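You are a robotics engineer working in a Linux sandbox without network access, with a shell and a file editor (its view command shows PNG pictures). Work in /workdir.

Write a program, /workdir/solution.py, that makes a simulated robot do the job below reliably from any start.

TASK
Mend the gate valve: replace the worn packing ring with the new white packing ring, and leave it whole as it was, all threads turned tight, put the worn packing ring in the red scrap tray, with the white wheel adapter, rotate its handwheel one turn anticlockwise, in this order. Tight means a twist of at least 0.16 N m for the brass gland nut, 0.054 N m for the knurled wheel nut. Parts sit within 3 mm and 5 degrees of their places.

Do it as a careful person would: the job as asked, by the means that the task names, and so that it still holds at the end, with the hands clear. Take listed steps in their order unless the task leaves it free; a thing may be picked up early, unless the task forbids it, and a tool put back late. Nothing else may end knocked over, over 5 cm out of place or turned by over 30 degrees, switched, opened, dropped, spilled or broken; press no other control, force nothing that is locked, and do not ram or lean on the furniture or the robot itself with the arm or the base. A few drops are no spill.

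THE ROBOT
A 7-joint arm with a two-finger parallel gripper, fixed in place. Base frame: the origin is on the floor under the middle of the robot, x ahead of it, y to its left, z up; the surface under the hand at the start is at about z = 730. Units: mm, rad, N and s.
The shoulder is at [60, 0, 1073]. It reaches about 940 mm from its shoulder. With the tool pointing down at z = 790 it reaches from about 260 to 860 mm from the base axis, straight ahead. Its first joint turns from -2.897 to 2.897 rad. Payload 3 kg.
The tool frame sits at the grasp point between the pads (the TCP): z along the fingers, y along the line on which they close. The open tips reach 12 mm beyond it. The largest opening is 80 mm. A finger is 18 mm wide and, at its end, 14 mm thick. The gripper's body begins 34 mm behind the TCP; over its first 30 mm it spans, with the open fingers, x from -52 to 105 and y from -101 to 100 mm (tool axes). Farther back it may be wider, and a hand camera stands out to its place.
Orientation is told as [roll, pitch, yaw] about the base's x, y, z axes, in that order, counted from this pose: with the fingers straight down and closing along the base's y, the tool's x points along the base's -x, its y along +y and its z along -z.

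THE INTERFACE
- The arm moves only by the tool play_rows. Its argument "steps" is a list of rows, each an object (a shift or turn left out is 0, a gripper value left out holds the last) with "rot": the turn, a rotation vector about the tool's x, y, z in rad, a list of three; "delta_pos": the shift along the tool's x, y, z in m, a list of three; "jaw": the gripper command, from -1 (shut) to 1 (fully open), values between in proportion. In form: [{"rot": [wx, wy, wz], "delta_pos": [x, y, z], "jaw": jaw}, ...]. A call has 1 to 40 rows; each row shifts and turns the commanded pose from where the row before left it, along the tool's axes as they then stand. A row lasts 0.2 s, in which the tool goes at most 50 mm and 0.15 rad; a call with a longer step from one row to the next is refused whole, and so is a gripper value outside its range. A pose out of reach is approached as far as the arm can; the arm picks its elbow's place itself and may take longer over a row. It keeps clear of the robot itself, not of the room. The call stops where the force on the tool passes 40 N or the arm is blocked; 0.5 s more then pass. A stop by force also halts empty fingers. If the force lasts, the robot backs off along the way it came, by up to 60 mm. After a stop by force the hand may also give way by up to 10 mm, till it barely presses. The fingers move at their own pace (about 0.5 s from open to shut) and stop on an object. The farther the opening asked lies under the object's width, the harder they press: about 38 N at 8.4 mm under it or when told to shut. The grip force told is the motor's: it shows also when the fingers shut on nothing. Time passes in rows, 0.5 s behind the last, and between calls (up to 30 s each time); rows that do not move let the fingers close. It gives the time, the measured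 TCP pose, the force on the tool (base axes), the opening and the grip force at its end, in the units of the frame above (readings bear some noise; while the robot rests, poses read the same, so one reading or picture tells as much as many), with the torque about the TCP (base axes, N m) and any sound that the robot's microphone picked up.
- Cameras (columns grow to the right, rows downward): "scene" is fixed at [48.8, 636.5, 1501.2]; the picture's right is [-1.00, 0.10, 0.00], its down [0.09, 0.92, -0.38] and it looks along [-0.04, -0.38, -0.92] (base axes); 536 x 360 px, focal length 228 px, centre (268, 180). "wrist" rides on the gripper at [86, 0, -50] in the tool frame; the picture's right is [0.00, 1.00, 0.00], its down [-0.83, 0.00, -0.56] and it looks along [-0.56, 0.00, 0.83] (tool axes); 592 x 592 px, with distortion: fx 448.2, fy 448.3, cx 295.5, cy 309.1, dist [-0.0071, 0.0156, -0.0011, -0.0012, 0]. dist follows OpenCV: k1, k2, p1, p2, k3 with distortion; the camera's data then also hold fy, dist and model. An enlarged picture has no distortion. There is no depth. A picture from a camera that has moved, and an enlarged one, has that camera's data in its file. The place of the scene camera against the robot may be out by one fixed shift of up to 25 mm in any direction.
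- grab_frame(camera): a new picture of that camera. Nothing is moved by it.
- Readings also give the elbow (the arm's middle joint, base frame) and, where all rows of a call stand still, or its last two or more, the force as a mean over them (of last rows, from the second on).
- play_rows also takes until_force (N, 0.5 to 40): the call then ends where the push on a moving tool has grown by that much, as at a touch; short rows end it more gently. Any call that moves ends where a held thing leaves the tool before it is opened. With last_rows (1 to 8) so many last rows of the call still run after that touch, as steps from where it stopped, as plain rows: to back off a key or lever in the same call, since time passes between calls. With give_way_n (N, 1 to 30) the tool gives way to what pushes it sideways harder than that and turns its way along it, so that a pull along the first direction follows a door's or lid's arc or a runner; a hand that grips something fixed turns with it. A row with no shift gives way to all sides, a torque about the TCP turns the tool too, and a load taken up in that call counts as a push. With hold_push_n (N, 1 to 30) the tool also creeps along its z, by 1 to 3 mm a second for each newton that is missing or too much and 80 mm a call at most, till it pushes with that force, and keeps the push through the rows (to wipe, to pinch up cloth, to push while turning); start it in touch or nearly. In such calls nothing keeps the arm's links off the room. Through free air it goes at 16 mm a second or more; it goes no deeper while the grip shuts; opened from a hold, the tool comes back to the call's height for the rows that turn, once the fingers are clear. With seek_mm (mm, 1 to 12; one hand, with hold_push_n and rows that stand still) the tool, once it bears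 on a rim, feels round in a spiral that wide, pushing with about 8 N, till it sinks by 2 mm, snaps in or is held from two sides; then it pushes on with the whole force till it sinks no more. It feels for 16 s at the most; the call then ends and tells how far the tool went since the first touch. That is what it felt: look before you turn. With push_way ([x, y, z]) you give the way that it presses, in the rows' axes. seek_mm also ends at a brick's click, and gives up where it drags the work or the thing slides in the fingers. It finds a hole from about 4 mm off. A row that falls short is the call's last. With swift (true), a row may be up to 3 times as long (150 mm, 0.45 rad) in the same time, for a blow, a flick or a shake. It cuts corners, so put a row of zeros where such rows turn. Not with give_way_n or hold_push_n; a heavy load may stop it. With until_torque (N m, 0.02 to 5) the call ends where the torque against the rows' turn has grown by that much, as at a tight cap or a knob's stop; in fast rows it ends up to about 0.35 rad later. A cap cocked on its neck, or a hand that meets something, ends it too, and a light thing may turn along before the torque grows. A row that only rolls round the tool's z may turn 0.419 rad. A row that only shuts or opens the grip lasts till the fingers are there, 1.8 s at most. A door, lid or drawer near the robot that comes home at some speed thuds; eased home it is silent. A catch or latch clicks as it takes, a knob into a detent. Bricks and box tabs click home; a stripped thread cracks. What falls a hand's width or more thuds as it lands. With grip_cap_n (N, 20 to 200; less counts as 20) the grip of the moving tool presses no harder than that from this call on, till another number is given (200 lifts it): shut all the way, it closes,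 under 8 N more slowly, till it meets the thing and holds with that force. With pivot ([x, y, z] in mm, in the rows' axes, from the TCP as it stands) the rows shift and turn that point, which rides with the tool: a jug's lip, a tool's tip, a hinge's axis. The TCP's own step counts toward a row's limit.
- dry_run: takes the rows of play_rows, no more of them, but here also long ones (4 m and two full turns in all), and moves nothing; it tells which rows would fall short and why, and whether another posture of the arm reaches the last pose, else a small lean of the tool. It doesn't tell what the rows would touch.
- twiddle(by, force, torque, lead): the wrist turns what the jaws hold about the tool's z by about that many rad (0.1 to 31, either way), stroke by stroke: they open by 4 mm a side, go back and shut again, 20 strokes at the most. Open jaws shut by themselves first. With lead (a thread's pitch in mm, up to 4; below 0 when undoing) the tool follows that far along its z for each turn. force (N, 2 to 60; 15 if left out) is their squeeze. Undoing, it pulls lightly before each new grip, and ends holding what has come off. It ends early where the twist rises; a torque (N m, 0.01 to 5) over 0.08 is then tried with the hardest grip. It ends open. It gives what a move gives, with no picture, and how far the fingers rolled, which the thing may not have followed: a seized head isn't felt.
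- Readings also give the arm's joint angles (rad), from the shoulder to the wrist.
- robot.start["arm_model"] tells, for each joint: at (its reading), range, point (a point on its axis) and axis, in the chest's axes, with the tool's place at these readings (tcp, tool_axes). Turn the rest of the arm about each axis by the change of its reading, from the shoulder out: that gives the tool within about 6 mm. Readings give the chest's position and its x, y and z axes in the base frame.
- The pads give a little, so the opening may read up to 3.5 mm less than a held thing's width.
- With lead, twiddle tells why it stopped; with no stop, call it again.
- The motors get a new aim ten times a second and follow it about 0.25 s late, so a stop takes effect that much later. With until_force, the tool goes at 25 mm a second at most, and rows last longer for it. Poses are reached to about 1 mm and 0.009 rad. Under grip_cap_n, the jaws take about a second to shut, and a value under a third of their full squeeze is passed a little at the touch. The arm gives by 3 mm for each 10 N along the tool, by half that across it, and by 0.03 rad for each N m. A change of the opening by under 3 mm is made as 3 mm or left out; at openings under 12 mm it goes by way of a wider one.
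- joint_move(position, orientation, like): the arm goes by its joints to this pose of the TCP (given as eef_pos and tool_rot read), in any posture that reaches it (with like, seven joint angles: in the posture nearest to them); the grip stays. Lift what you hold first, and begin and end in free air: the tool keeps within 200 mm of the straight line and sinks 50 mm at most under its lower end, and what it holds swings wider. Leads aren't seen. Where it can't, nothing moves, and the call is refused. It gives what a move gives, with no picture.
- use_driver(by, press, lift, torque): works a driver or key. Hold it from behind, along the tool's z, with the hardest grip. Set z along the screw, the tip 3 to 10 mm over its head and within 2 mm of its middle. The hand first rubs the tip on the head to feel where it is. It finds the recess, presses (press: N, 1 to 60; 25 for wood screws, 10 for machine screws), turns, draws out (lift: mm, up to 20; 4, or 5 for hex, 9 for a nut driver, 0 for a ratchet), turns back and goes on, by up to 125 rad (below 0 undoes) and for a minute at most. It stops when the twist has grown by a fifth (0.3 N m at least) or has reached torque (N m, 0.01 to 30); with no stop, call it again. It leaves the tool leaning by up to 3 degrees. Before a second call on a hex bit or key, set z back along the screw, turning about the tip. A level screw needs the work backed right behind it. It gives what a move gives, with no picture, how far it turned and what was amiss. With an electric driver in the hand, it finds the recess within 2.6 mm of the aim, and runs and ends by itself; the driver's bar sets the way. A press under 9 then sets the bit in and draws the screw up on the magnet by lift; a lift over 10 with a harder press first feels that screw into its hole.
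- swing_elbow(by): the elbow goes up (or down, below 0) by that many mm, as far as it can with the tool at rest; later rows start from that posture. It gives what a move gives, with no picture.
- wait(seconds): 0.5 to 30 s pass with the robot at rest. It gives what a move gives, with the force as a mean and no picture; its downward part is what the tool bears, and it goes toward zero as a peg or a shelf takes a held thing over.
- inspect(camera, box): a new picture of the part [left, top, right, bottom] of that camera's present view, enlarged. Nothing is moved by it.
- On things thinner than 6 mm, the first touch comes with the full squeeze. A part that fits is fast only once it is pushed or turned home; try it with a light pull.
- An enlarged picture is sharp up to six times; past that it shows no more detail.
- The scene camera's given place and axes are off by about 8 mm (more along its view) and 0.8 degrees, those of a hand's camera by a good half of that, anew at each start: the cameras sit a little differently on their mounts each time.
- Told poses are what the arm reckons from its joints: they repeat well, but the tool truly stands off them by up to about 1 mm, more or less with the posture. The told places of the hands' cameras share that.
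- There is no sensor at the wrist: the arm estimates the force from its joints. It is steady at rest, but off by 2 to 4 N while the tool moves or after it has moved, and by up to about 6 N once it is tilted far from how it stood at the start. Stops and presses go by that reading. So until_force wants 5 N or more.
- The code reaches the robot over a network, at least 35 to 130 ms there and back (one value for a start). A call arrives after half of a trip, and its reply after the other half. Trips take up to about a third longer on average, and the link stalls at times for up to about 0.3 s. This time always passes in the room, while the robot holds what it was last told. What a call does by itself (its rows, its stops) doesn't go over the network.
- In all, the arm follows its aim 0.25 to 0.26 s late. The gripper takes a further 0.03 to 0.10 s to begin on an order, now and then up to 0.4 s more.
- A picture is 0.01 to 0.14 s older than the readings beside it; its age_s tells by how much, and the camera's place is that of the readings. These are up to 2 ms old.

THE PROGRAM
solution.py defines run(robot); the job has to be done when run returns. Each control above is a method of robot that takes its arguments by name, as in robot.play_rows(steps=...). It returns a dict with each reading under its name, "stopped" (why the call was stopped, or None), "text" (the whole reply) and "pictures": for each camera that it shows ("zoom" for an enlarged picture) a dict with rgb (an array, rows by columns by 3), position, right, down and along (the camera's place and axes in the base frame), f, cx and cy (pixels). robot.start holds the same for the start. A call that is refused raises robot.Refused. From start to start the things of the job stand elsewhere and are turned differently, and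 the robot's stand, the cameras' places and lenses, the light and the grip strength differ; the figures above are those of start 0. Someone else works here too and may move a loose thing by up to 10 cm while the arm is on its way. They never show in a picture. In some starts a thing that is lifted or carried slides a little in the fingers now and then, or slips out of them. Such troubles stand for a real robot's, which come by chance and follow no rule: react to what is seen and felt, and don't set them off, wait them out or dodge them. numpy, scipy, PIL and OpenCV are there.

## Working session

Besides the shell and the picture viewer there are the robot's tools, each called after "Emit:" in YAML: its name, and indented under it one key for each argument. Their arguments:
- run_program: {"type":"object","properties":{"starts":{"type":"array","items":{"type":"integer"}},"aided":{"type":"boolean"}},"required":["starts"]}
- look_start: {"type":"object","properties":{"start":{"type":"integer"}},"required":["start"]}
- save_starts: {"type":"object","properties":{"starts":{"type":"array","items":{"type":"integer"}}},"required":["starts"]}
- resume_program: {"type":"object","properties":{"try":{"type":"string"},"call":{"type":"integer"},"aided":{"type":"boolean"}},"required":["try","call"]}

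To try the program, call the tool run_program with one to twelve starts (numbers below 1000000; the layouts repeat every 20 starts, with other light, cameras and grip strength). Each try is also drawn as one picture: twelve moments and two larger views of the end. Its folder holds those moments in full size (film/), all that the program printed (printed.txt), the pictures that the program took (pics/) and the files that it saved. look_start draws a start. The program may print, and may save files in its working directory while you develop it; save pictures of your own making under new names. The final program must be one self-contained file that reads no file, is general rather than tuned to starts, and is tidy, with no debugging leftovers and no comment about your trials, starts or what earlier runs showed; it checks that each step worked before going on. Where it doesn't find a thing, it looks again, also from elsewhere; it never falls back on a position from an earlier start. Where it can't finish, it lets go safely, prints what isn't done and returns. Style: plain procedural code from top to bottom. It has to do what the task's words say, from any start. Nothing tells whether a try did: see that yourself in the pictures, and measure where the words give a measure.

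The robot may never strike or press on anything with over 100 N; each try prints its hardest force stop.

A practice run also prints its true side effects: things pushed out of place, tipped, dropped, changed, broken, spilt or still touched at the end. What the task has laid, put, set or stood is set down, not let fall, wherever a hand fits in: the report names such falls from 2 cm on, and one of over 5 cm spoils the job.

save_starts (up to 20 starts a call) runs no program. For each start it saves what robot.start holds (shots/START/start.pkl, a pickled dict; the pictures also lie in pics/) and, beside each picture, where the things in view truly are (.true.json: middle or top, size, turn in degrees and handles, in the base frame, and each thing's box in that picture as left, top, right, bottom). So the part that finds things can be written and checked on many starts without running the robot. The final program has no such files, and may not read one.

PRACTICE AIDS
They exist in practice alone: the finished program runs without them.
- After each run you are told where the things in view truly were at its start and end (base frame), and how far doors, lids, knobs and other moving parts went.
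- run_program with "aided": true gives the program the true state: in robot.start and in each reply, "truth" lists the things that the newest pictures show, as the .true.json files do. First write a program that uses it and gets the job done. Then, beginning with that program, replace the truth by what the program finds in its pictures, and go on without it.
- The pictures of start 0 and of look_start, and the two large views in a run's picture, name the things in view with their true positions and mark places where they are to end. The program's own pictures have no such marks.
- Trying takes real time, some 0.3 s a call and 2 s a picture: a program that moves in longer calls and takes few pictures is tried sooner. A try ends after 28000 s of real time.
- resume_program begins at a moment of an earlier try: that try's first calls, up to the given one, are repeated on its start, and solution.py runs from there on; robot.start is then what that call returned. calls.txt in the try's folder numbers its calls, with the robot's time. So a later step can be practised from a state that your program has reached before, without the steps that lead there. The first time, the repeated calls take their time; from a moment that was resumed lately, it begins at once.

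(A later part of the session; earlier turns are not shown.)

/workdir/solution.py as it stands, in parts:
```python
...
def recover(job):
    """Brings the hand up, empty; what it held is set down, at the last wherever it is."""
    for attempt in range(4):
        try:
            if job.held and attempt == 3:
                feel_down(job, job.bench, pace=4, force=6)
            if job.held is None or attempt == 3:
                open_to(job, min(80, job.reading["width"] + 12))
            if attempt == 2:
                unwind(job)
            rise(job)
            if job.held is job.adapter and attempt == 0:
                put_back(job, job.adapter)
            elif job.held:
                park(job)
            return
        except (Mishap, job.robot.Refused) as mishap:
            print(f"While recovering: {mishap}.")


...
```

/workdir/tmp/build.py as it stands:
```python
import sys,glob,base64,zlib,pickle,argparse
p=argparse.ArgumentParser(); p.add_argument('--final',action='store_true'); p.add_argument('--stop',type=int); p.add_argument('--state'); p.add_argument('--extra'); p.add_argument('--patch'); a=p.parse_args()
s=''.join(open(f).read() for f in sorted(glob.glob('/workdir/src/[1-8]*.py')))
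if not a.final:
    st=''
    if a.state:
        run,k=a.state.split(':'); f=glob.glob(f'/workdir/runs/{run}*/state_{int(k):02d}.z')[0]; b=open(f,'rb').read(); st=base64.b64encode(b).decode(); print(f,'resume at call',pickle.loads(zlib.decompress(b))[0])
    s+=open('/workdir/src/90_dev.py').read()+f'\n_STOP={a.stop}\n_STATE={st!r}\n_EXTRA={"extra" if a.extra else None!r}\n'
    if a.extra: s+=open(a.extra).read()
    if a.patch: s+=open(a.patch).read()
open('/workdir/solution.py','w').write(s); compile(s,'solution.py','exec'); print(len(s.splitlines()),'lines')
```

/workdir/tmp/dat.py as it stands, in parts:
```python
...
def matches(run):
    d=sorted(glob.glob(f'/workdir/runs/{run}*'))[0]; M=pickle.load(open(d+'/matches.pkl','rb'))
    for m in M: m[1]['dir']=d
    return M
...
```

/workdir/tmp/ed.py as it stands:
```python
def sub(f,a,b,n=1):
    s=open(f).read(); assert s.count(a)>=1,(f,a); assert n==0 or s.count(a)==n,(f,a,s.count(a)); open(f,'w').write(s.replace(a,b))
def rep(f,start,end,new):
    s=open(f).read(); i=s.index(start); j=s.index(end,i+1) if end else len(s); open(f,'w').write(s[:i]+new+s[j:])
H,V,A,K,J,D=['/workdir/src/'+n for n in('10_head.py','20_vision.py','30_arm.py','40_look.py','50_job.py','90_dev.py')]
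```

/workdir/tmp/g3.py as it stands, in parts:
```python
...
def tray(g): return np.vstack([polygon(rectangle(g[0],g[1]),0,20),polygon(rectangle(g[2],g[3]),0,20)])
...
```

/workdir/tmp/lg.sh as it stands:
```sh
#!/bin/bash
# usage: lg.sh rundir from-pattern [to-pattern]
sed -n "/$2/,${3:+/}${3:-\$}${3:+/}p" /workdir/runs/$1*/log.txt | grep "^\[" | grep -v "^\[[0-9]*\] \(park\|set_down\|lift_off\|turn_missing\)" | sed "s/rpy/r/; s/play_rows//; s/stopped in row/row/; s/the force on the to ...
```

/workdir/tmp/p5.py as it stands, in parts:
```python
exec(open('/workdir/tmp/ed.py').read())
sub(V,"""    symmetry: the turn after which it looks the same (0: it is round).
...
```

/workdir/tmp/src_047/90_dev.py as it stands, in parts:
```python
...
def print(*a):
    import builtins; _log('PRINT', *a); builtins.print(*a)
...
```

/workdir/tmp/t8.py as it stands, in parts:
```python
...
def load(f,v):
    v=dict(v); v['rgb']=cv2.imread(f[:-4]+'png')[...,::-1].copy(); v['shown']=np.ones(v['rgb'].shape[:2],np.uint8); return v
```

Emit:
run_program:
  starts: [66,67,68,69,70,71,72,73,74,76,78,79]
  aided: true

```text
start 66: the program ran to its end; ended at 998 s after 719 calls; force stops 1, the hardest at 40 N; side effects: none; picture: runs/048_start66/film.png
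truly, at the start (base frame, mm): red practice handwheel middle [293.0, 548.0, 855.0], turned -45.0 degrees; red scrap tray top [359.0, 687.0, 734.0], turned -78.0 degrees; white wheel adapter middle [456.0, 588.0, 760.0], turned 121.0 degrees
truly, at the end (base frame, mm): worn packing ring middle [359.0, 687.0, 738.0], turned -45.0 degrees; red scrap tray top [359.0, 687.0, 734.0], turned -78.0 degrees; white wheel adapter middle [457.0, 587.0, 760.0], turned 121.0 degrees; red scrap tray middle [359.0, 687.0, 743.0], turned -78.0 degrees; leaflet middle [596.0, 777.0, 863.0], turned -46.0 degrees
truly, parts that move: brass valve stem turns from 0 (shut) to 1440 (open) degrees: -0 at the start, -0 to 361 on the way, 361 at the end; blue kit box inner wall turns from 90 (shut) to 0 (open) degrees: 0 at the start, 0 to 0 on the way, 0 at the end
DONE sim 997.8 calls 719 real 1918

start 67: the program ran to its end; ended at 971 s after 705 calls; force stops 1, the hardest at 40 N; side effects: none; picture: runs/048_start67/film.png
truly, at the start (base frame, mm): brass gland nut middle [364.0, 477.0, 824.0], turned -45.0 degrees; red practice handwheel middle [364.0, 477.0, 855.0], turned -45.0 degrees; knurled wheel nut middle [364.0, 477.0, 866.0], turned -45.0 degrees; red scrap tray top [409.0, 658.0, 734.0], turned -81.0 degrees; white wheel adapter middle [578.0, 357.0, 760.0], turned 130.0 degrees; red scrap tray middle [409.0, 658.0, 743.0], turned -81.0 degrees
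truly, at the end (base frame, mm): red practice handwheel middle [364.0, 477.0, 855.0], turned -46.0 degrees; knurled wheel nut middle [364.0, 477.0, 866.0], turned 166.0 degrees; red scrap tray top [409.0, 659.0, 734.0], turned -81.0 degrees; white wheel adapter middle [578.0, 357.0, 760.0], turned 130.0 degrees; red scrap tray middle [409.0, 659.0, 743.0], turned -81.0 degrees; yellow ring carton middle [795.0, 75.0, 739.0], turned 35.0 degrees; leaflet middle [599.0, 750.0, 863.0], turned -47.0 degrees
truly, parts that move: brass valve stem turns from 0 (shut) to 1440 (open) degrees: -0 at the start, -0 to 358.9 on the way, 358.9 at the end
DONE sim 971.2 calls 705 real 1747

start 68: the program ran to its end; ended at 997 s after 697 calls; force stops 0; side effects: none; picture: runs/048_start68/film.png
truly, at the start (base frame, mm): brass gland nut middle [364.0, 407.0, 824.0], turned -45.0 degrees; red practice handwheel middle [364.0, 407.0, 855.0], turned -45.0 degrees; knurled wheel nut middle [364.0, 407.0, 866.0], turned -45.0 degrees; red scrap tray top [393.0, 606.0, 734.0], turned -10.0 degrees; white wheel adapter middle [534.0, 508.0, 760.0], turned 17.0 degrees; red scrap tray middle [393.0, 606.0, 743.0], turned -10.0 degrees
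truly, at the end (base frame, mm): brass gland nut middle [364.0, 407.0, 824.0], turned 6.0 degrees; red practice handwheel middle [364.0, 407.0, 855.0], turned -45.0 degrees; white wheel adapter middle [534.0, 508.0, 760.0], turned 17.0 degrees; leaflet middle [632.0, 661.0, 863.0], turned -48.0 degrees; red scrap tray middle [393.0, 606.0, 743.0], turned -10.0 degrees
truly, parts that move: brass valve stem turns from 0 (shut) to 1440 (open) degrees: -0 at the start, -0 to 360.4 on the way, 360.4 at the end
DONE sim 997.1 calls 697 real 1862

start 69: the program ran to its end; ended at 1222 s after 833 calls; force stops 4, the hardest at 40 N; side effects: none; picture: runs/048_start69/film.png
truly, at the start (base frame, mm): white packing ring middle [187.0, 541.0, 748.0], turned -45.0 degrees; brass gland nut middle [364.0, 336.0, 824.0], turned -45.0 degrees; red practice handwheel middle [364.0, 336.0, 855.0], turned -45.0 degrees; knurled wheel nut middle [364.0, 336.0, 866.0], turned -45.0 degrees; red scrap tray top [341.0, 548.0, 734.0], turned 3.0 degrees; white wheel adapter middle [607.0, 139.0, 760.0], turned 6.0 degrees; red scrap tray middle [341.0, 548.0, 743.0], turned 3.0 degrees
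truly, at the end (base frame, mm): brass gland nut middle [364.0, 336.0, 824.0], turned -15.0 degrees; red practice handwheel middle [364.0, 336.0, 855.0], turned -46.0 degrees; red scrap tray top [341.0, 548.0, 734.0], turned 3.0 degrees; white wheel adapter middle [607.0, 139.0, 760.0], turned 6.0 degrees; yellow ring carton middle [795.0, -67.0, 739.0], turned 35.0 degrees; leaflet middle [671.0, 532.0, 863.0], turned -53.0 degrees; blue kit box inner wall middle [881.0, -125.0, 731.0], turned to 0.0 degrees (shut 90.0, open 0.0); blue kit box wall top middle [897.0, -141.0, 731.0], turned to 0.0 degrees (shut 90.0, open 0.0)
truly, parts that move: brass valve stem turns from 0 (shut) to 1440 (open) degrees: -0 at the start, -0 to 358.7 on the way, 358.7 at the end; blue kit box inner wall turns from 90 (shut) to 0 (open) degrees: 0 at the start, 0 to 0 on the way, 0 at the end; blue kit box right front ear turns from 90 (shut) to 0 (open) degrees: 0 at the start, 0 to 0 on the way, 0 at the end; blue kit box wall top turns from 90 (shut) to 0 (open) degrees: 0 at the start, 0 to 0 on the way, 0 at the end; blue kit box front wall turns from 90 (shut) to 0 (open) degrees: -0 at the start, -0 to -0 on the way, -0 at the end; blue kit box left front ear turns from 90 (shut) to 0 (open) degrees: 0 at the start, 0 to 0 on the way, 0 at the end; blue kit box right side turns from 90 (shut) to 0 (open) degrees: 0 at the start, 0 to 0 on the way, 0 at the end
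Trouble with 'put the new packing ring on': the new packing ring slipped out of the fingers.
Trouble with 'turn the handwheel': the wheel adapter slipped out of the fingers.
DONE sim 1221.6 calls 833 real 2306

start 70: the program ran to its end; ended at 1038 s after 728 calls; force stops 2, the hardest at 40 N; side effects: none; picture: runs/048_start70/film.png
truly, at the start (base frame, mm): white packing ring middle [152.0, 576.0, 748.0], turned -45.0 degrees; brass gland nut middle [329.0, 371.0, 824.0], turned -45.0 degrees; red practice handwheel middle [329.0, 371.0, 855.0], turned -45.0 degrees; knurled wheel nut middle [329.0, 371.0, 866.0], turned -45.0 degrees; red scrap tray top [261.0, 649.0, 734.0], turned -107.0 degrees; white wheel adapter middle [376.0, 506.0, 760.0], turned 100.0 degrees
truly, at the end (base frame, mm): worn packing ring middle [262.0, 647.0, 738.0], turned 154.0 degrees; red scrap tray top [261.0, 649.0, 734.0], turned -107.0 degrees; white wheel adapter middle [376.0, 505.0, 760.0], turned 100.0 degrees; red scrap tray middle [261.0, 649.0, 743.0], turned -107.0 degrees; leaflet middle [597.0, 625.0, 863.0], turned -49.0 degrees
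truly, parts that move: brass valve stem turns from 0 (shut) to 1440 (open) degrees: -0 at the start, -0 to 360.1 on the way, 360.1 at the end
DONE sim 1037.9 calls 728 real 1821

start 71: the program ran to its end; ended at 1022 s after 708 calls; force stops 0; side effects: none; picture: runs/048_start71/film.png
truly, at the start (base frame, mm): brass gland nut middle [258.0, 442.0, 824.0], turned -45.0 degrees; red practice handwheel middle [258.0, 442.0, 855.0], turned -45.0 degrees; knurled wheel nut middle [258.0, 442.0, 866.0], turned -45.0 degrees; red scrap tray top [206.0, 643.0, 734.0], turned 129.0 degrees; white wheel adapter middle [563.0, 330.0, 760.0], turned 152.0 degrees; brass valve stem middle [258.0, 442.0, 839.0], turned to -0.0 degrees (shut 0.0, open 1440.0); leaflet middle [477.0, 636.0, 863.0], turned -46.0 degrees; red scrap tray middle [206.0, 643.0, 743.0], turned 129.0 degrees
truly, at the end (base frame, mm): red practice handwheel middle [258.0, 442.0, 855.0], turned -45.0 degrees; red scrap tray top [206.0, 643.0, 734.0], turned 129.0 degrees; white wheel adapter middle [564.0, 330.0, 760.0], turned 152.0 degrees; leaflet middle [477.0, 636.0, 863.0], turned -46.0 degrees; yellow ring carton middle [689.0, 39.0, 739.0], turned 35.0 degrees; blue kit box inner wall middle [775.0, -19.0, 731.0], turned to 0.0 degrees (shut 90.0, open 0.0)
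truly, parts that move: brass valve stem turns from 0 (shut) to 1440 (open) degrees: -0 at the start, -0 to 360.6 on the way, 360.6 at the end; blue kit box inner wall turns from 90 (shut) to 0 (open) degrees: 0 at the start, 0 to 0 on the way, 0 at the end; blue kit box wall top turns from 90 (shut) to 0 (open) degrees: 0 at the start, 0 to 0 on the way, 0 at the end; blue kit box front wall turns from 90 (shut) to 0 (open) degrees: -0 at the start, -0 to -0 on the way, -0 at the end; blue kit box right front ear turns from 90 (shut) to 0 (open) degrees: 0 at the start, 0 to 0 on the way, 0 at the end; blue kit box left front ear turns from 90 (shut) to 0 (open) degrees: 0 at the start, 0 to 0 on the way, 0 at the end
DONE sim 1021.8 calls 708 real 1953

start 72: the program ran to its end; ended at 1118 s after 815 calls; force stops 0; side effects: none; picture: runs/048_start72/film.png
truly, at the start (base frame, mm): white packing ring middle [116.0, 753.0, 748.0], turned -45.0 degrees; brass gland nut middle [293.0, 548.0, 824.0], turned -45.0 degrees; red practice handwheel middle [293.0, 548.0, 855.0], turned -45.0 degrees; knurled wheel nut middle [293.0, 548.0, 866.0], turned -45.0 degrees; red scrap tray top [356.0, 655.0, 734.0], turned 52.0 degrees; white wheel adapter middle [474.0, 516.0, 760.0], turned 101.0 degrees
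truly, at the end (base frame, mm): red practice handwheel middle [293.0, 548.0, 855.0], turned -46.0 degrees; knurled wheel nut middle [293.0, 548.0, 866.0], turned -16.0 degrees; worn packing ring middle [375.0, 662.0, 738.0], turned -9.0 degrees; red scrap tray top [356.0, 655.0, 734.0], turned 52.0 degrees; white wheel adapter middle [474.0, 516.0, 760.0], turned 101.0 degrees; red scrap tray middle [356.0, 655.0, 743.0], turned 52.0 degrees; leaflet middle [478.0, 840.0, 863.0], turned -54.0 degrees
truly, parts that move: brass valve stem turns from 0 (shut) to 1440 (open) degrees: -0 at the start, -0 to 359.4 on the way, 359.4 at the end; blue kit box inner wall turns from 90 (shut) to 0 (open) degrees: 0 at the start, 0 to 0 on the way, 0 at the end; blue kit box wall top turns from 90 (shut) to 0 (open) degrees: 0 at the start, 0 to 0 on the way, 0 at the end; blue kit box right front ear turns from 90 (shut) to 0 (open) degrees: 0 at the start, 0 to 0 on the way, 0 at the end; blue kit box front wall turns from 90 (shut) to 0 (open) degrees: -0 at the start, -0 to -0 on the way, -0 at the end; blue kit box left front ear turns from 90 (shut) to 0 (open) degrees: 0 at the start, 0 to 0 on the way, 0 at the end
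Trouble with 'put the handwheel on': the handwheel slipped out of the fingers.
Trouble with 'put the worn packing ring in the scrap tray': the worn packing ring slipped out of the fingers.
DONE sim 1117.5 calls 815 real 1966

start 73: the program ran to its end; ended at 966 s after 701 calls; force stops 1, the hardest at 40 N; side effects: none; picture: runs/048_start73/film.png
truly, at the start (base frame, mm): white packing ring middle [258.0, 612.0, 748.0], turned -45.0 degrees; brass gland nut middle [435.0, 407.0, 824.0], turned -45.0 degrees; red practice handwheel middle [435.0, 407.0, 855.0], turned -45.0 degrees; knurled wheel nut middle [435.0, 407.0, 866.0], turned -45.0 degrees; red scrap tray top [461.0, 558.0, 734.0], turned 88.0 degrees; white wheel adapter middle [638.0, 347.0, 760.0], turned -142.0 degrees
truly, at the end (base frame, mm): red practice handwheel middle [435.0, 407.0, 855.0], turned -46.0 degrees; knurled wheel nut middle [435.0, 407.0, 866.0], turned -167.0 degrees; red scrap tray top [461.0, 558.0, 734.0], turned 88.0 degrees; white wheel adapter middle [638.0, 346.0, 760.0], turned -141.0 degrees; leaflet middle [653.0, 656.0, 863.0], turned -43.0 degrees; red scrap tray middle [461.0, 558.0, 743.0], turned 88.0 degrees
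truly, parts that move: brass valve stem turns from 0 (shut) to 1440 (open) degrees: -0 at the start, -0 to 359.8 on the way, 359.8 at the end
DONE sim 965.9 calls 701 real 1773

start 74: the program ran to its end; ended at 1042 s after 732 calls; force stops 0; side effects: none; picture: runs/048_start74/film.png
truly, at the start (base frame, mm): red practice handwheel middle [364.0, 407.0, 855.0], turned -45.0 degrees; knurled wheel nut middle [364.0, 407.0, 866.0], turned -45.0 degrees; red scrap tray top [342.0, 583.0, 734.0], turned -127.0 degrees; white wheel adapter middle [613.0, 257.0, 760.0], turned 145.0 degrees
truly, at the end (base frame, mm): red practice handwheel middle [364.0, 407.0, 855.0], turned -45.0 degrees; knurled wheel nut middle [364.0, 407.0, 866.0], turned -179.0 degrees; red scrap tray top [342.0, 583.0, 734.0], turned -127.0 degrees; white wheel adapter middle [613.0, 258.0, 760.0], turned 146.0 degrees; yellow ring carton middle [795.0, 4.0, 739.0], turned 35.0 degrees; blue kit box inner wall middle [881.0, -54.0, 731.0], turned to 0.0 degrees (shut 90.0, open 0.0)
truly, parts that move: brass valve stem turns from 0 (shut) to 1440 (open) degrees: -0 at the start, -0 to 359.7 on the way, 359.7 at the end; blue kit box inner wall turns from 90 (shut) to 0 (open) degrees: 0 at the start, 0 to 0 on the way, 0 at the end; blue kit box wall top turns from 90 (shut) to 0 (open) degrees: 0 at the start, 0 to 0 on the way, 0 at the end
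DONE sim 1041.9 calls 732 real 1847

start 76: the program ran to its end; ended at 1016 s after 728 calls; force stops 0; side effects: none; picture: runs/048_start76/film.png
truly, at the start (base frame, mm): white packing ring middle [81.0, 718.0, 748.0], turned -45.0 degrees; brass gland nut middle [258.0, 513.0, 824.0], turned -45.0 degrees; red practice handwheel middle [258.0, 513.0, 855.0], turned -45.0 degrees; knurled wheel nut middle [258.0, 513.0, 866.0], turned -45.0 degrees; red scrap tray top [209.0, 806.0, 734.0], turned 68.0 degrees; white wheel adapter middle [329.0, 586.0, 760.0], turned -75.0 degrees; brass valve stem middle [258.0, 513.0, 839.0], turned to -0.0 degrees (shut 0.0, open 1440.0)
truly, at the end (base frame, mm): brass gland nut middle [258.0, 513.0, 824.0], turned 144.0 degrees; red practice handwheel middle [258.0, 513.0, 855.0], turned -44.0 degrees; worn packing ring middle [201.0, 786.0, 738.0], turned -5.0 degrees; red scrap tray top [209.0, 806.0, 734.0], turned 68.0 degrees; white wheel adapter middle [328.0, 587.0, 760.0], turned -75.0 degrees; brass valve stem middle [258.0, 513.0, 839.0], turned to 361.4 degrees (shut 0.0, open 1440.0); leaflet middle [582.0, 691.0, 863.0], turned -48.0 degrees; red scrap tray middle [209.0, 806.0, 743.0], turned 68.0 degrees
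truly, parts that move: brass valve stem turns from 0 (shut) to 1440 (open) degrees: -0 at the start, -0 to 361.4 on the way, 361.4 at the end
DONE sim 1015.9 calls 728 real 1907

start 78: the program ran to its end; ended at 1106 s after 796 calls; force stops 0; side effects: none; picture: runs/048_start78/film.png
truly, at the start (base frame, mm): white packing ring middle [46.0, 682.0, 748.0], turned -45.0 degrees; brass gland nut middle [223.0, 477.0, 824.0], turned -45.0 degrees; red practice handwheel middle [223.0, 477.0, 855.0], turned -45.0 degrees; knurled wheel nut middle [223.0, 477.0, 866.0], turned -45.0 degrees; red scrap tray top [262.0, 613.0, 734.0], turned 20.0 degrees; white wheel adapter middle [387.0, 505.0, 760.0], turned 88.0 degrees
truly, at the end (base frame, mm): red practice handwheel middle [223.0, 477.0, 855.0], turned -43.0 degrees; knurled wheel nut middle [223.0, 477.0, 866.0], turned -13.0 degrees; worn packing ring middle [262.0, 612.0, 738.0], turned 155.0 degrees; red scrap tray top [262.0, 613.0, 734.0], turned 20.0 degrees; white wheel adapter middle [387.0, 504.0, 760.0], turned 89.0 degrees; leaflet middle [466.0, 710.0, 863.0], turned -50.0 degrees; red scrap tray middle [262.0, 613.0, 743.0], turned 20.0 degrees
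truly, parts that move: brass valve stem turns from 0 (shut) to 1440 (open) degrees: -0 at the start, -0 to 361.6 on the way, 361.6 at the end; blue kit box inner wall turns from 90 (shut) to 0 (open) degrees: 0 at the start, 0 to 0 on the way, 0 at the end
Trouble with 'put the handwheel on': the handwheel slipped out of the fingers.
DONE sim 1105.3 calls 796 real 1974

start 79: the program ran to its end; ended at 1047 s after 744 calls; force stops 2, the hardest at 47 N; side effects: none; picture: runs/048_start79/film.png
truly, at the start (base frame, mm): white packing ring middle [187.0, 612.0, 748.0], turned -45.0 degrees; brass gland nut middle [364.0, 407.0, 824.0], turned -45.0 degrees; red practice handwheel middle [364.0, 407.0, 855.0], turned -45.0 degrees; knurled wheel nut middle [364.0, 407.0, 866.0], turned -45.0 degrees; red scrap tray top [423.0, 552.0, 734.0], turned -62.0 degrees; white wheel adapter middle [513.0, 419.0, 760.0], turned 135.0 degrees
truly, at the end (base frame, mm): brass gland nut middle [364.0, 407.0, 824.0], turned -119.0 degrees; red practice handwheel middle [364.0, 407.0, 855.0], turned -45.0 degrees; red scrap tray top [423.0, 552.0, 734.0], turned -62.0 degrees; white wheel adapter middle [512.0, 421.0, 760.0], turned 135.0 degrees; red scrap tray middle [423.0, 552.0, 743.0], turned -62.0 degrees; leaflet middle [553.0, 751.0, 863.0], turned -47.0 degrees
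truly, parts that move: brass valve stem turns from 0 (shut) to 1440 (open) degrees: -0 at the start, -0 to 360 on the way, 360 at the end; blue kit box inner wall turns from 90 (shut) to 0 (open) degrees: 0 at the start, 0 to 0 on the way, 0 at the end
Trouble with 'take the handwheel off': the handwheel slipped out of the fingers.
Trouble with 'take the gland nut off': the gland nut slipped out of the fingers.
Trouble with 'take the gland nut off': the arm was stopped: stopped in row 8: the force on the tool passed its limit at 40 N (the readings are from after the stop); the commanded pose is now the measured one.
DONE sim 1047.0 calls 744 real 1869
```

```bash
cd /workdir && cat > tmp/chk.py <<'EOF'
import sys,glob,pickle,re,numpy as np
for d in sorted(glob.glob(f'/workdir/runs/{sys.argv[1]}_start*')):
    M=pickle.load(open(d+'/matches.pkl','rb')); last={}
    for m in M:
        for x in m[1]['truth']:
            if 'centre' in x: last[x['name']]=x
    g=lambda k:[v for n,v in last.items() if k in n][0]
    v=np.array(g('handwheel')['centre'][:2]); tray=g('tray') 
    s=d.split('/')[-1]
    for k in ('white packing','gland ring','gland nut','handwheel','knurled'):
        x=g(k); s+=' | %s %.0f z%.0f t%s'%(k.split()[0][:5],np.linalg.norm(x['centre'][:2]-v),x['centre'][2],x['tilt'])
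    w=g('worn'); s+=' | worn %.0f z%.0f'%(np.linalg.norm(np.subtract(w['centre'][:2],tray['centre'][:2])),w['centre'][2])
    L=open(d+'/log.txt').read()
    s+=' | twiddles '+','.join('T' if 'torque asked' in l else '-' for l in L.splitlines() if ' twiddle ' in l)
    print(s)
EOF
python3 tmp/chk.py 048; grep -h "passed its limit" runs/048_start*/log.txt | grep -v PRINT | sed 's/stopped in row/row/; s/the force on the tool passed its limit/LIM/; s/(the readings.*//' | cut -c1-220
```

```text
048_start66 | white 1 z822 t0 | gland 1 z829 t0 | gland 0 z824 t0 | handw 0 z855 t0 | knurl 0 z866 t0 | worn 0 z738 | twiddles -,T,-,T
048_start67 | white 1 z822 t0 | gland 1 z829 t0 | gland 0 z824 t0 | handw 0 z855 t0 | knurl 0 z866 t0 | worn 0 z738 | twiddles -,T,-,T
048_start68 | white 1 z822 t0 | gland 0 z829 t0 | gland 0 z824 t0 | handw 0 z855 t0 | knurl 0 z866 t0 | worn 1 z738 | twiddles -,T,-,T
048_start69 | white 0 z822 t0 | gland 0 z829 t0 | gland 0 z824 t0 | handw 0 z855 t0 | knurl 0 z866 t0 | worn 1 z738 | twiddles -,-,-,T,T
048_start70 | white 0 z822 t0 | gland 0 z829 t0 | gland 0 z824 t0 | handw 0 z855 t0 | knurl 0 z866 t0 | worn 2 z738 | twiddles -,T,-,T
048_start71 | white 0 z822 t0 | gland 1 z829 t0 | gland 0 z824 t0 | handw 0 z855 t0 | knurl 0 z866 t0 | worn 22 z738 | twiddles -,T,-,T
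048_start72 | white 0 z822 t0 | gland 0 z829 t0 | gland 0 z824 t0 | handw 0 z855 t0 | knurl 0 z866 t0 | worn 20 z738 | twiddles -,T,-,T
048_start73 | white 0 z822 t0 | gland 0 z829 t0 | gland 0 z824 t0 | handw 0 z855 t0 | knurl 0 z866 t0 | worn 20 z738 | twiddles -,T,-,T
048_start74 | white 0 z822 t0 | gland 0 z829 t0 | gland 0 z824 t0 | handw 0 z855 t0 | knurl 0 z866 t0 | worn 3 z738 | twiddles -,T,-,T
048_start76 | white 1 z822 t0 | gland 0 z829 t0 | gland 0 z824 t0 | handw 0 z855 t0 | knurl 0 z866 t0 | worn 22 z738 | twiddles -,T,-,T
048_start78 | white 0 z822 t0 | gland 1 z829 t0 | gland 0 z824 t0 | handw 0 z855 t0 | knurl 0 z866 t0 | worn 1 z738 | twiddles -,T,-,T
048_start79 | white 0 z822 t0 | gland 0 z829 t0 | gland 0 z824 t0 | handw 0 z855 t0 | knurl 0 z866 t0 | worn 3 z738 | twiddles -,T,-,T
[459]     twiddle {'by': 21.0, 'force': 30, 'lead': 1.5, 'torque': 0.25} t 584.2 [293.2, 548.2, 841.2] [-0.002, -0.002, -1.117] F [2.3, -0.1, 0.5] Tz 0.03 w 32.3  11.694 5 [ 1.5  0.5 -0.4  2.   0.3  0.6  2.1] stop: LIM a
[176]     play_rows {} t 210.3 [364.8, 477.2, 840.3] [0.0, 0.002, 2.871] F [2.2, -0.1, 2.1] Tz -0.18 w 36.3     stop: row 1: LIM at 40 N 
[208]     play_rows {'grip_cap_n': 200} t 263.0 [364.6, 336.2, 841.5] [-0.009, 0.003, -0.281] F [-0.9, -0.1, -0.5] Tz -0.1 w 23.6     stop: row 1: LIM at 40 N 
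[522]     twiddle {'by': 21.0, 'force': 30, 'lead': 1.5, 'torque': 0.25} t 671.2 [364.1, 336.5, 843.8] [0.0, 0.0, 2.385] F [0.7, -0.2, 0.0] Tz -0.07 w 23.8  1.571 2 [-0.   0.3  0.8  2.5 -0.4  0.5 -1.2] stop: LIM at 40 N 
[536]     twiddle {'by': 21.0, 'force': 30, 'lead': 1.5, 'torque': 0.25} t 721.7 [364.0, 336.4, 840.7] [-0.003, 0.009, 2.405] F [-0.4, -2.0, 0.3] Tz -0.13 w 23.8  8.378 4 [ 0.   0.3  0.8  2.5 -0.5  0.4 -1.2] stop: LIM at
[553]     twiddle {'by': 21.0, 'force': 30, 'lead': 1.5, 'torque': 0.25} t 752.5 [364.2, 336.2, 841.4] [-0.007, 0.0, 2.402] F [-1.0, -0.8, -0.1] Tz -0.03 w 23.8  2.094 2 [-0.1  0.3  0.9  2.5 -0.5  0.5 -1.2] stop: LIM at 
[204]     play_rows {'grip_cap_n': 200} t 255.2 [328.6, 370.7, 839.4] [0.0, 0.002, -0.258] F [0.6, -1.4, 0.9] Tz 0.0 w 23.6     stop: row 1: LIM at 40 N 
[362]     play_rows {'hold_push_n': 7, 'seek_mm': 2.5} t 455.4 [327.6, 371.1, 834.8] [0.0, -0.002, 0.944] F [1.1, 0.1, 2.2] Tz 0.13 w 14.2     stop: row 8: LIM at 40 N 
[442]     twiddle {'by': 21.0, 'force': 30, 'lead': 1.5, 'torque': 0.25} t 578.9 [434.9, 406.2, 838.9] [-0.001, -0.009, -1.655] F [0.8, 1.0, 1.1] Tz 0.09 w 32.4  18.151 7 [ 1.6  0.5 -0.7  2.2  0.6  0.6  2.1] stop: LIM at
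[233]     play_rows {} t 283.1 [363.4, 406.2, 862.0] [0.004, -0.009, 2.89] F [0.5, 1.5, 1.1] Tz 0.03 w 7.3     stop: row 9: LIM at 47 N 
[253]     play_rows {} t 308.0 [363.4, 406.7, 843.6] [0.005, -0.005, 2.054] F [-2.5, 0.4, 1.3] Tz -0.26 w 25.0     stop: row 8: LIM at 40 N 
```

```bash
cd /workdir && W=200 tmp/lg.sh 048_start79 "STEP take the gland nut" "STEP take the gland ring"; grep -h " twiddle " runs/048_start69/log.txt | cut -c1-420
```

```text
[166] STEP take the gland nut off t 201.1 [ 0.9 0.7 0.4 1.5 -0.3 1. -0.3]
[168] match gland score 0.84 [363.05 405.41 837.57] d [-0.27 -0.65 -1.2 ] r [ 0. 0. -14.3] (TRUE, [364.0, 407.0], [811.0, 837.0], -45.0, 0)
[168] unscrew gland nut
[180] {grip_cap_n: 200} t 220.3 [364.2, 406.4, 839.4] [-0.002, 0.0, -0.248] F [-1.4, -0.6, -1.9] Tz 0.02 w 23.4 stop: 
[190] {grip_cap_n: 200} t 231.5 [363.7, 406.1, 839.4] [0.0, 0.002, -0.248] F [-1.2, 0.1, 3.3] Tz 0.03 w 23.4 stop: 
[200] {grip_cap_n: 200} t 242.9 [363.8, 406.3, 840.5] [0.002, 0.0, -0.246] F [-1.5, -1.2, 0.7] Tz 0.09 w 23.4 stop: 
[210] {grip_cap_n: 200} t 254.2 [362.8, 406.4, 841.4] [-0.001, 0.0, -0.253] F [-0.7, -1.5, 0.7] Tz 0.08 w 23.4 stop: 
[220] {grip_cap_n: 200} t 265.6 [363.1, 406.5, 842.2] [0.0, 0.0, -0.25] F [-0.6, 1.6, -0.7] Tz 0.08 w 23.4 stop: 
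[230] {grip_cap_n: 200} t 277.6 [363.4, 406.0, 843.1] [0.002, 0.001, -0.25] F [-1.4, 3.4, -0.7] Tz 0.05 w 23.4 stop: 
[233] {} t 283.1 [363.4, 406.2, 862.0] [0.004, -0.009, 2.89] F [0.5, 1.5, 1.1] Tz 0.03 w 7.3 stop: row 9: the force on the tool passed its limit at 47 N (the readings are from after the stop); the com
[234] PRINT Trouble with take the gland nut off: the gland nut slipped out of the fingers.
[234] joints [ 0.13 0.34 0.77 2.36 -0.43 0.58 -1.66] [363.4 406.2 862. ] [0.004, -0.007, 2.89] 
[234] recover
[239] match gland score 0.84 [362.94 405.46 842.11] d [-0.38 -0.6 3.34] r [ 0. 0. -13.3] (TRUE, [364.0, 407.0], [815.0, 841.0], -44.0, 0)
[239] unscrew gland nut
[252] {grip_cap_n: 200} t 305.8 [363.4, 406.0, 843.1] [0.005, 0.002, -0.234] F [-1.2, -3.2, -0.8] Tz -0.02 w 23.4 stop: 
[253] {} t 308.0 [363.4, 406.7, 843.6] [0.005, -0.005, 2.054] F [-2.5, 0.4, 1.3] Tz -0.26 w 25.0 stop: row 8: the force on the tool passed its limit at 40 N (the readings are from after the stop); the
[254] PRINT Trouble with take the gland nut off: the arm was stopped: row 8: the force on the tool passed its limit at 40 N (the readings are from after the stop); the commanded pose is now the measur
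[254] joints [ 0.08 0.43 0.79 2.34 -0.56 0.57 -0.73] [363.4 406.7 843.6] [0.005, -0.004, 2.054] 
[254] recover
[256] place [248.32 371.06 729.78] [ -56.04 -106.35] r 416 wrist -0.50 lean 0.00 0.0s
[259] swing_elbow {by: 300} t 317.4 [248.4, 369.9, 942.4] [-0.004, 0.0, 0.616] F [0.6, 0.5, 1.0] Tz 0.0 w 23.4 [ 0.4 -0.2 0.7 2.6 0.2 0.7 0.3] stop: 
[266] match gland HELD score 0.84 [248.28 370.59 787.36] d [-0.36 -0.4 -0.4 ] r [ 0.3 1. 35.9] (TRUE, [248.0, 371.0], [761.0, 788.0], -114.0, 1)
[273] {until_force: 6} t 331.8 [249.2, 371.0, 758.1] [0.002, 0.002, 0.6] F [-0.2, -0.6, 3.0] Tz 0.1 w 23.4 stop: row 10: F
[277] search gland nut
[280] swing_elbow {by: 300} t 340.6 [227.7, 331.0, 1024.4] [0.0, 0.0, 1.094] F [-0.4, 0.6, -0.5] Tz 0.05 w 79.3 [ 0.6 -0.5 0.5 2.7 0.3 1. -0.2] stop: 
[282] swing_elbow {by: 300} t 341.8 [227.6, 330.8, 1024.4] [0.0, 0.0, 1.094] F [-1.7, 1.8, 2.0] Tz 0.04 w 79.3 [ 0.8 -0.5 0.3 2.7 0.2 1. -0.1] stop: 
[283] match gland score 0.89 [246.29 370.01 754.44] d [ 1.46 2.41 -7.33] r [ 0. 0. 35.3] (TRUE, [248.0, 371.0], [730.0, 756.0], -115.0, 0)
[283] how_it_lies gland nut gland nut
[283] grip [246.04 369.52 758.28] wrist -0.49 lean 0.00 roll 0.00 open 43 room 26.7
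[285] match gland score 0.84 [247.24 370.01 756.09] d [1.2 0.49 0.31] r [ 0. 0. 35.5] (TRUE, [248.0, 371.0], [730.0, 756.0], -115.0, 0)
[286] match gland/side score 0.36 [248.42 370.84 749.82] d [ 2.37 1.32 -3.76] r [ 0. 0. -46.1] (TRUE, [248.0, 371.0], [730.0, 756.0], -115.0, 0)
[287] match gland/down score 0.57 [246.84 369.87 756.75] d [0.8 0.35 0.97] r [ 0. 0. 35.5] (TRUE, [248.0, 371.0], [730.0, 756.0], -115.0, 0)
[287] LIES gland
[287] STEP take the gland ring off t 348.1 [ 0.6 -0.1 0.5 2.7 0.1 0.5 0.4]
[522]     twiddle {'by': 21.0, 'force': 30, 'lead': 1.5, 'torque': 0.25} t 671.2 [364.1, 336.5, 843.8] [0.0, 0.0, 2.385] F [0.7, -0.2, 0.0] Tz -0.07 w 23.8  1.571 2 [-0.   0.3  0.8  2.5 -0.4  0.5 -1.2] stop: the force on the tool passed its limit at 40 N (the readings are from after the stop); the commanded pose is now the measured one
[536]     twiddle {'by': 21.0, 'force': 30, 'lead': 1.5, 'torque': 0.25} t 721.7 [364.0, 336.4, 840.7] [-0.003, 0.009, 2.405] F [-0.4, -2.0, 0.3] Tz -0.13 w 23.8  8.378 4 [ 0.   0.3  0.8  2.5 -0.5  0.4 -1.2] stop: the force on the tool passed its limit at 40 N (the readings are from after the stop); the commanded pose is now the measured one
[553]     twiddle {'by': 21.0, 'force': 30, 'lead': 1.5, 'torque': 0.25} t 752.5 [364.2, 336.2, 841.4] [-0.007, 0.0, 2.402] F [-1.0, -0.8, -0.1] Tz -0.03 w 23.8  2.094 2 [-0.1  0.3  0.9  2.5 -0.5  0.5 -1.2] stop: the force on the tool passed its limit at 40 N (the readings are from after the stop); the commanded pose is now the measured one
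[570]     twiddle {'by': 21.0, 'force': 30, 'lead': 1.5, 'torque': 0.25} t 806.9 [364.2, 335.7, 839.5] [0.002, -0.002, 1.314] F [-0.3, -0.9, -0.6] Tz -0.12 w 37.4  7.086 5 [ 0.1  0.2  0.7  2.5 -0.4  0.4 -0.2] stop: the twist at the wrist rose to the torque asked for
[667]     twiddle {'by': 21.0, 'force': 20, 'lead': 1.0, 'torque': 0.09} t 989.9 [364.3, 336.3, 873.8] [0.002, -0.002, 0.756] F [-0.3, -0.7, -0.1] Tz -0.04 w 27.7  19.443 9 [ 0.5  0.1  0.4  2.6 -0.1  0.5  0.1] stop: the twist at the wrist rose to the torque asked for
```

```bash
cd /workdir && cat > tmp/p6.py <<'EOF'
exec(open('/workdir/tmp/ed.py').read())
sub(J,"except (Mishap, job.robot.Refused) as mishap:","except (Mishap, ValueError, job.robot.Refused) as mishap:",2)
EOF
python3 tmp/p6.py; python3 tmp/build.py --final; python3 -m pyflakes solution.py 2>&1 | head; python3 - <<'EOF'
import ast,re
s=open('/workdir/solution.py').read(); t=ast.parse(s)
names=[n.name for n in t.body if isinstance(n,(ast.FunctionDef,ast.ClassDef))]+[x.id for n in t.body if isinstance(n,ast.Assign) for x in n.targets if isinstance(x,ast.Name)]
print('unused',[n for n in names if len(re.findall(r'\b'+n+r'\b',s))<2])
for f in ast.walk(t):
    if isinstance(f,ast.FunctionDef):
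        used={n.id for n in ast.walk(f) if isinstance(n,ast.Name) and isinstance(n.ctx,ast.Load)}
        st={n.id for n in ast.walk(f) if isinstance(n,ast.Name) and isinstance(n.ctx,ast.Store)}
        u=[a.arg for a in f.args.args if a.arg not in used]+[x for x in st-used if x!='_']
        if u: print(f.name,u)
print('long',[(i+1,len(l)) for i,l in enumerate(s.splitlines()) if len(l)>120])
print([w for w in ('truth','aided','open(','pickle','start ','debug','trial') if w in s])
EOF
grep -n "start" solution.py
```

```text
1563 lines
python3.13: No module named pyflakes
unused []
long [(170, 121), (1040, 121)]
['start ']
560:    at, start = job.aim, job.aim_axes
565:    swing = wrap(heading(axes) - heading(start))
568:        now = wrap(heading(start) - bearing(job, at) + joint) - joint
570:    rest = Rotation.from_matrix((spin(swing) @ start).T @ axes).as_rotvec()
573:             spin(k * swing) @ start @ Rotation.from_rotvec(k * rest).as_matrix())
905:    start = bearing(job, job.at)
907:        yaw = np.clip(start + swing, -1.9, 1.9)
1523:    note(job, robot.start, own_motion=True)
1524:    job.shoulder = np.add(robot.start["chest position"], robot.start["arm_model"]["point"][0])
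1525:    job.lens = robot.start["pictures"]["wrist"]
```

```bash
cd /workdir && awk 'length>120{print FILENAME": "FNR": "$0}' solution.py && wc -l solution.py
```

```text
solution.py: 170:             edges += [line([33.39 * s, y, -43], [33.39 * s, y, -31], 6, facing) for facing in ((s, 0, -0.3), (0, y, -2))]
solution.py: 1040:     edges = [polygon(rectangle(length + 2 * margin, width + 2 * margin), z, count) for length, width, z, count in blocks]
1563 solution.py
```

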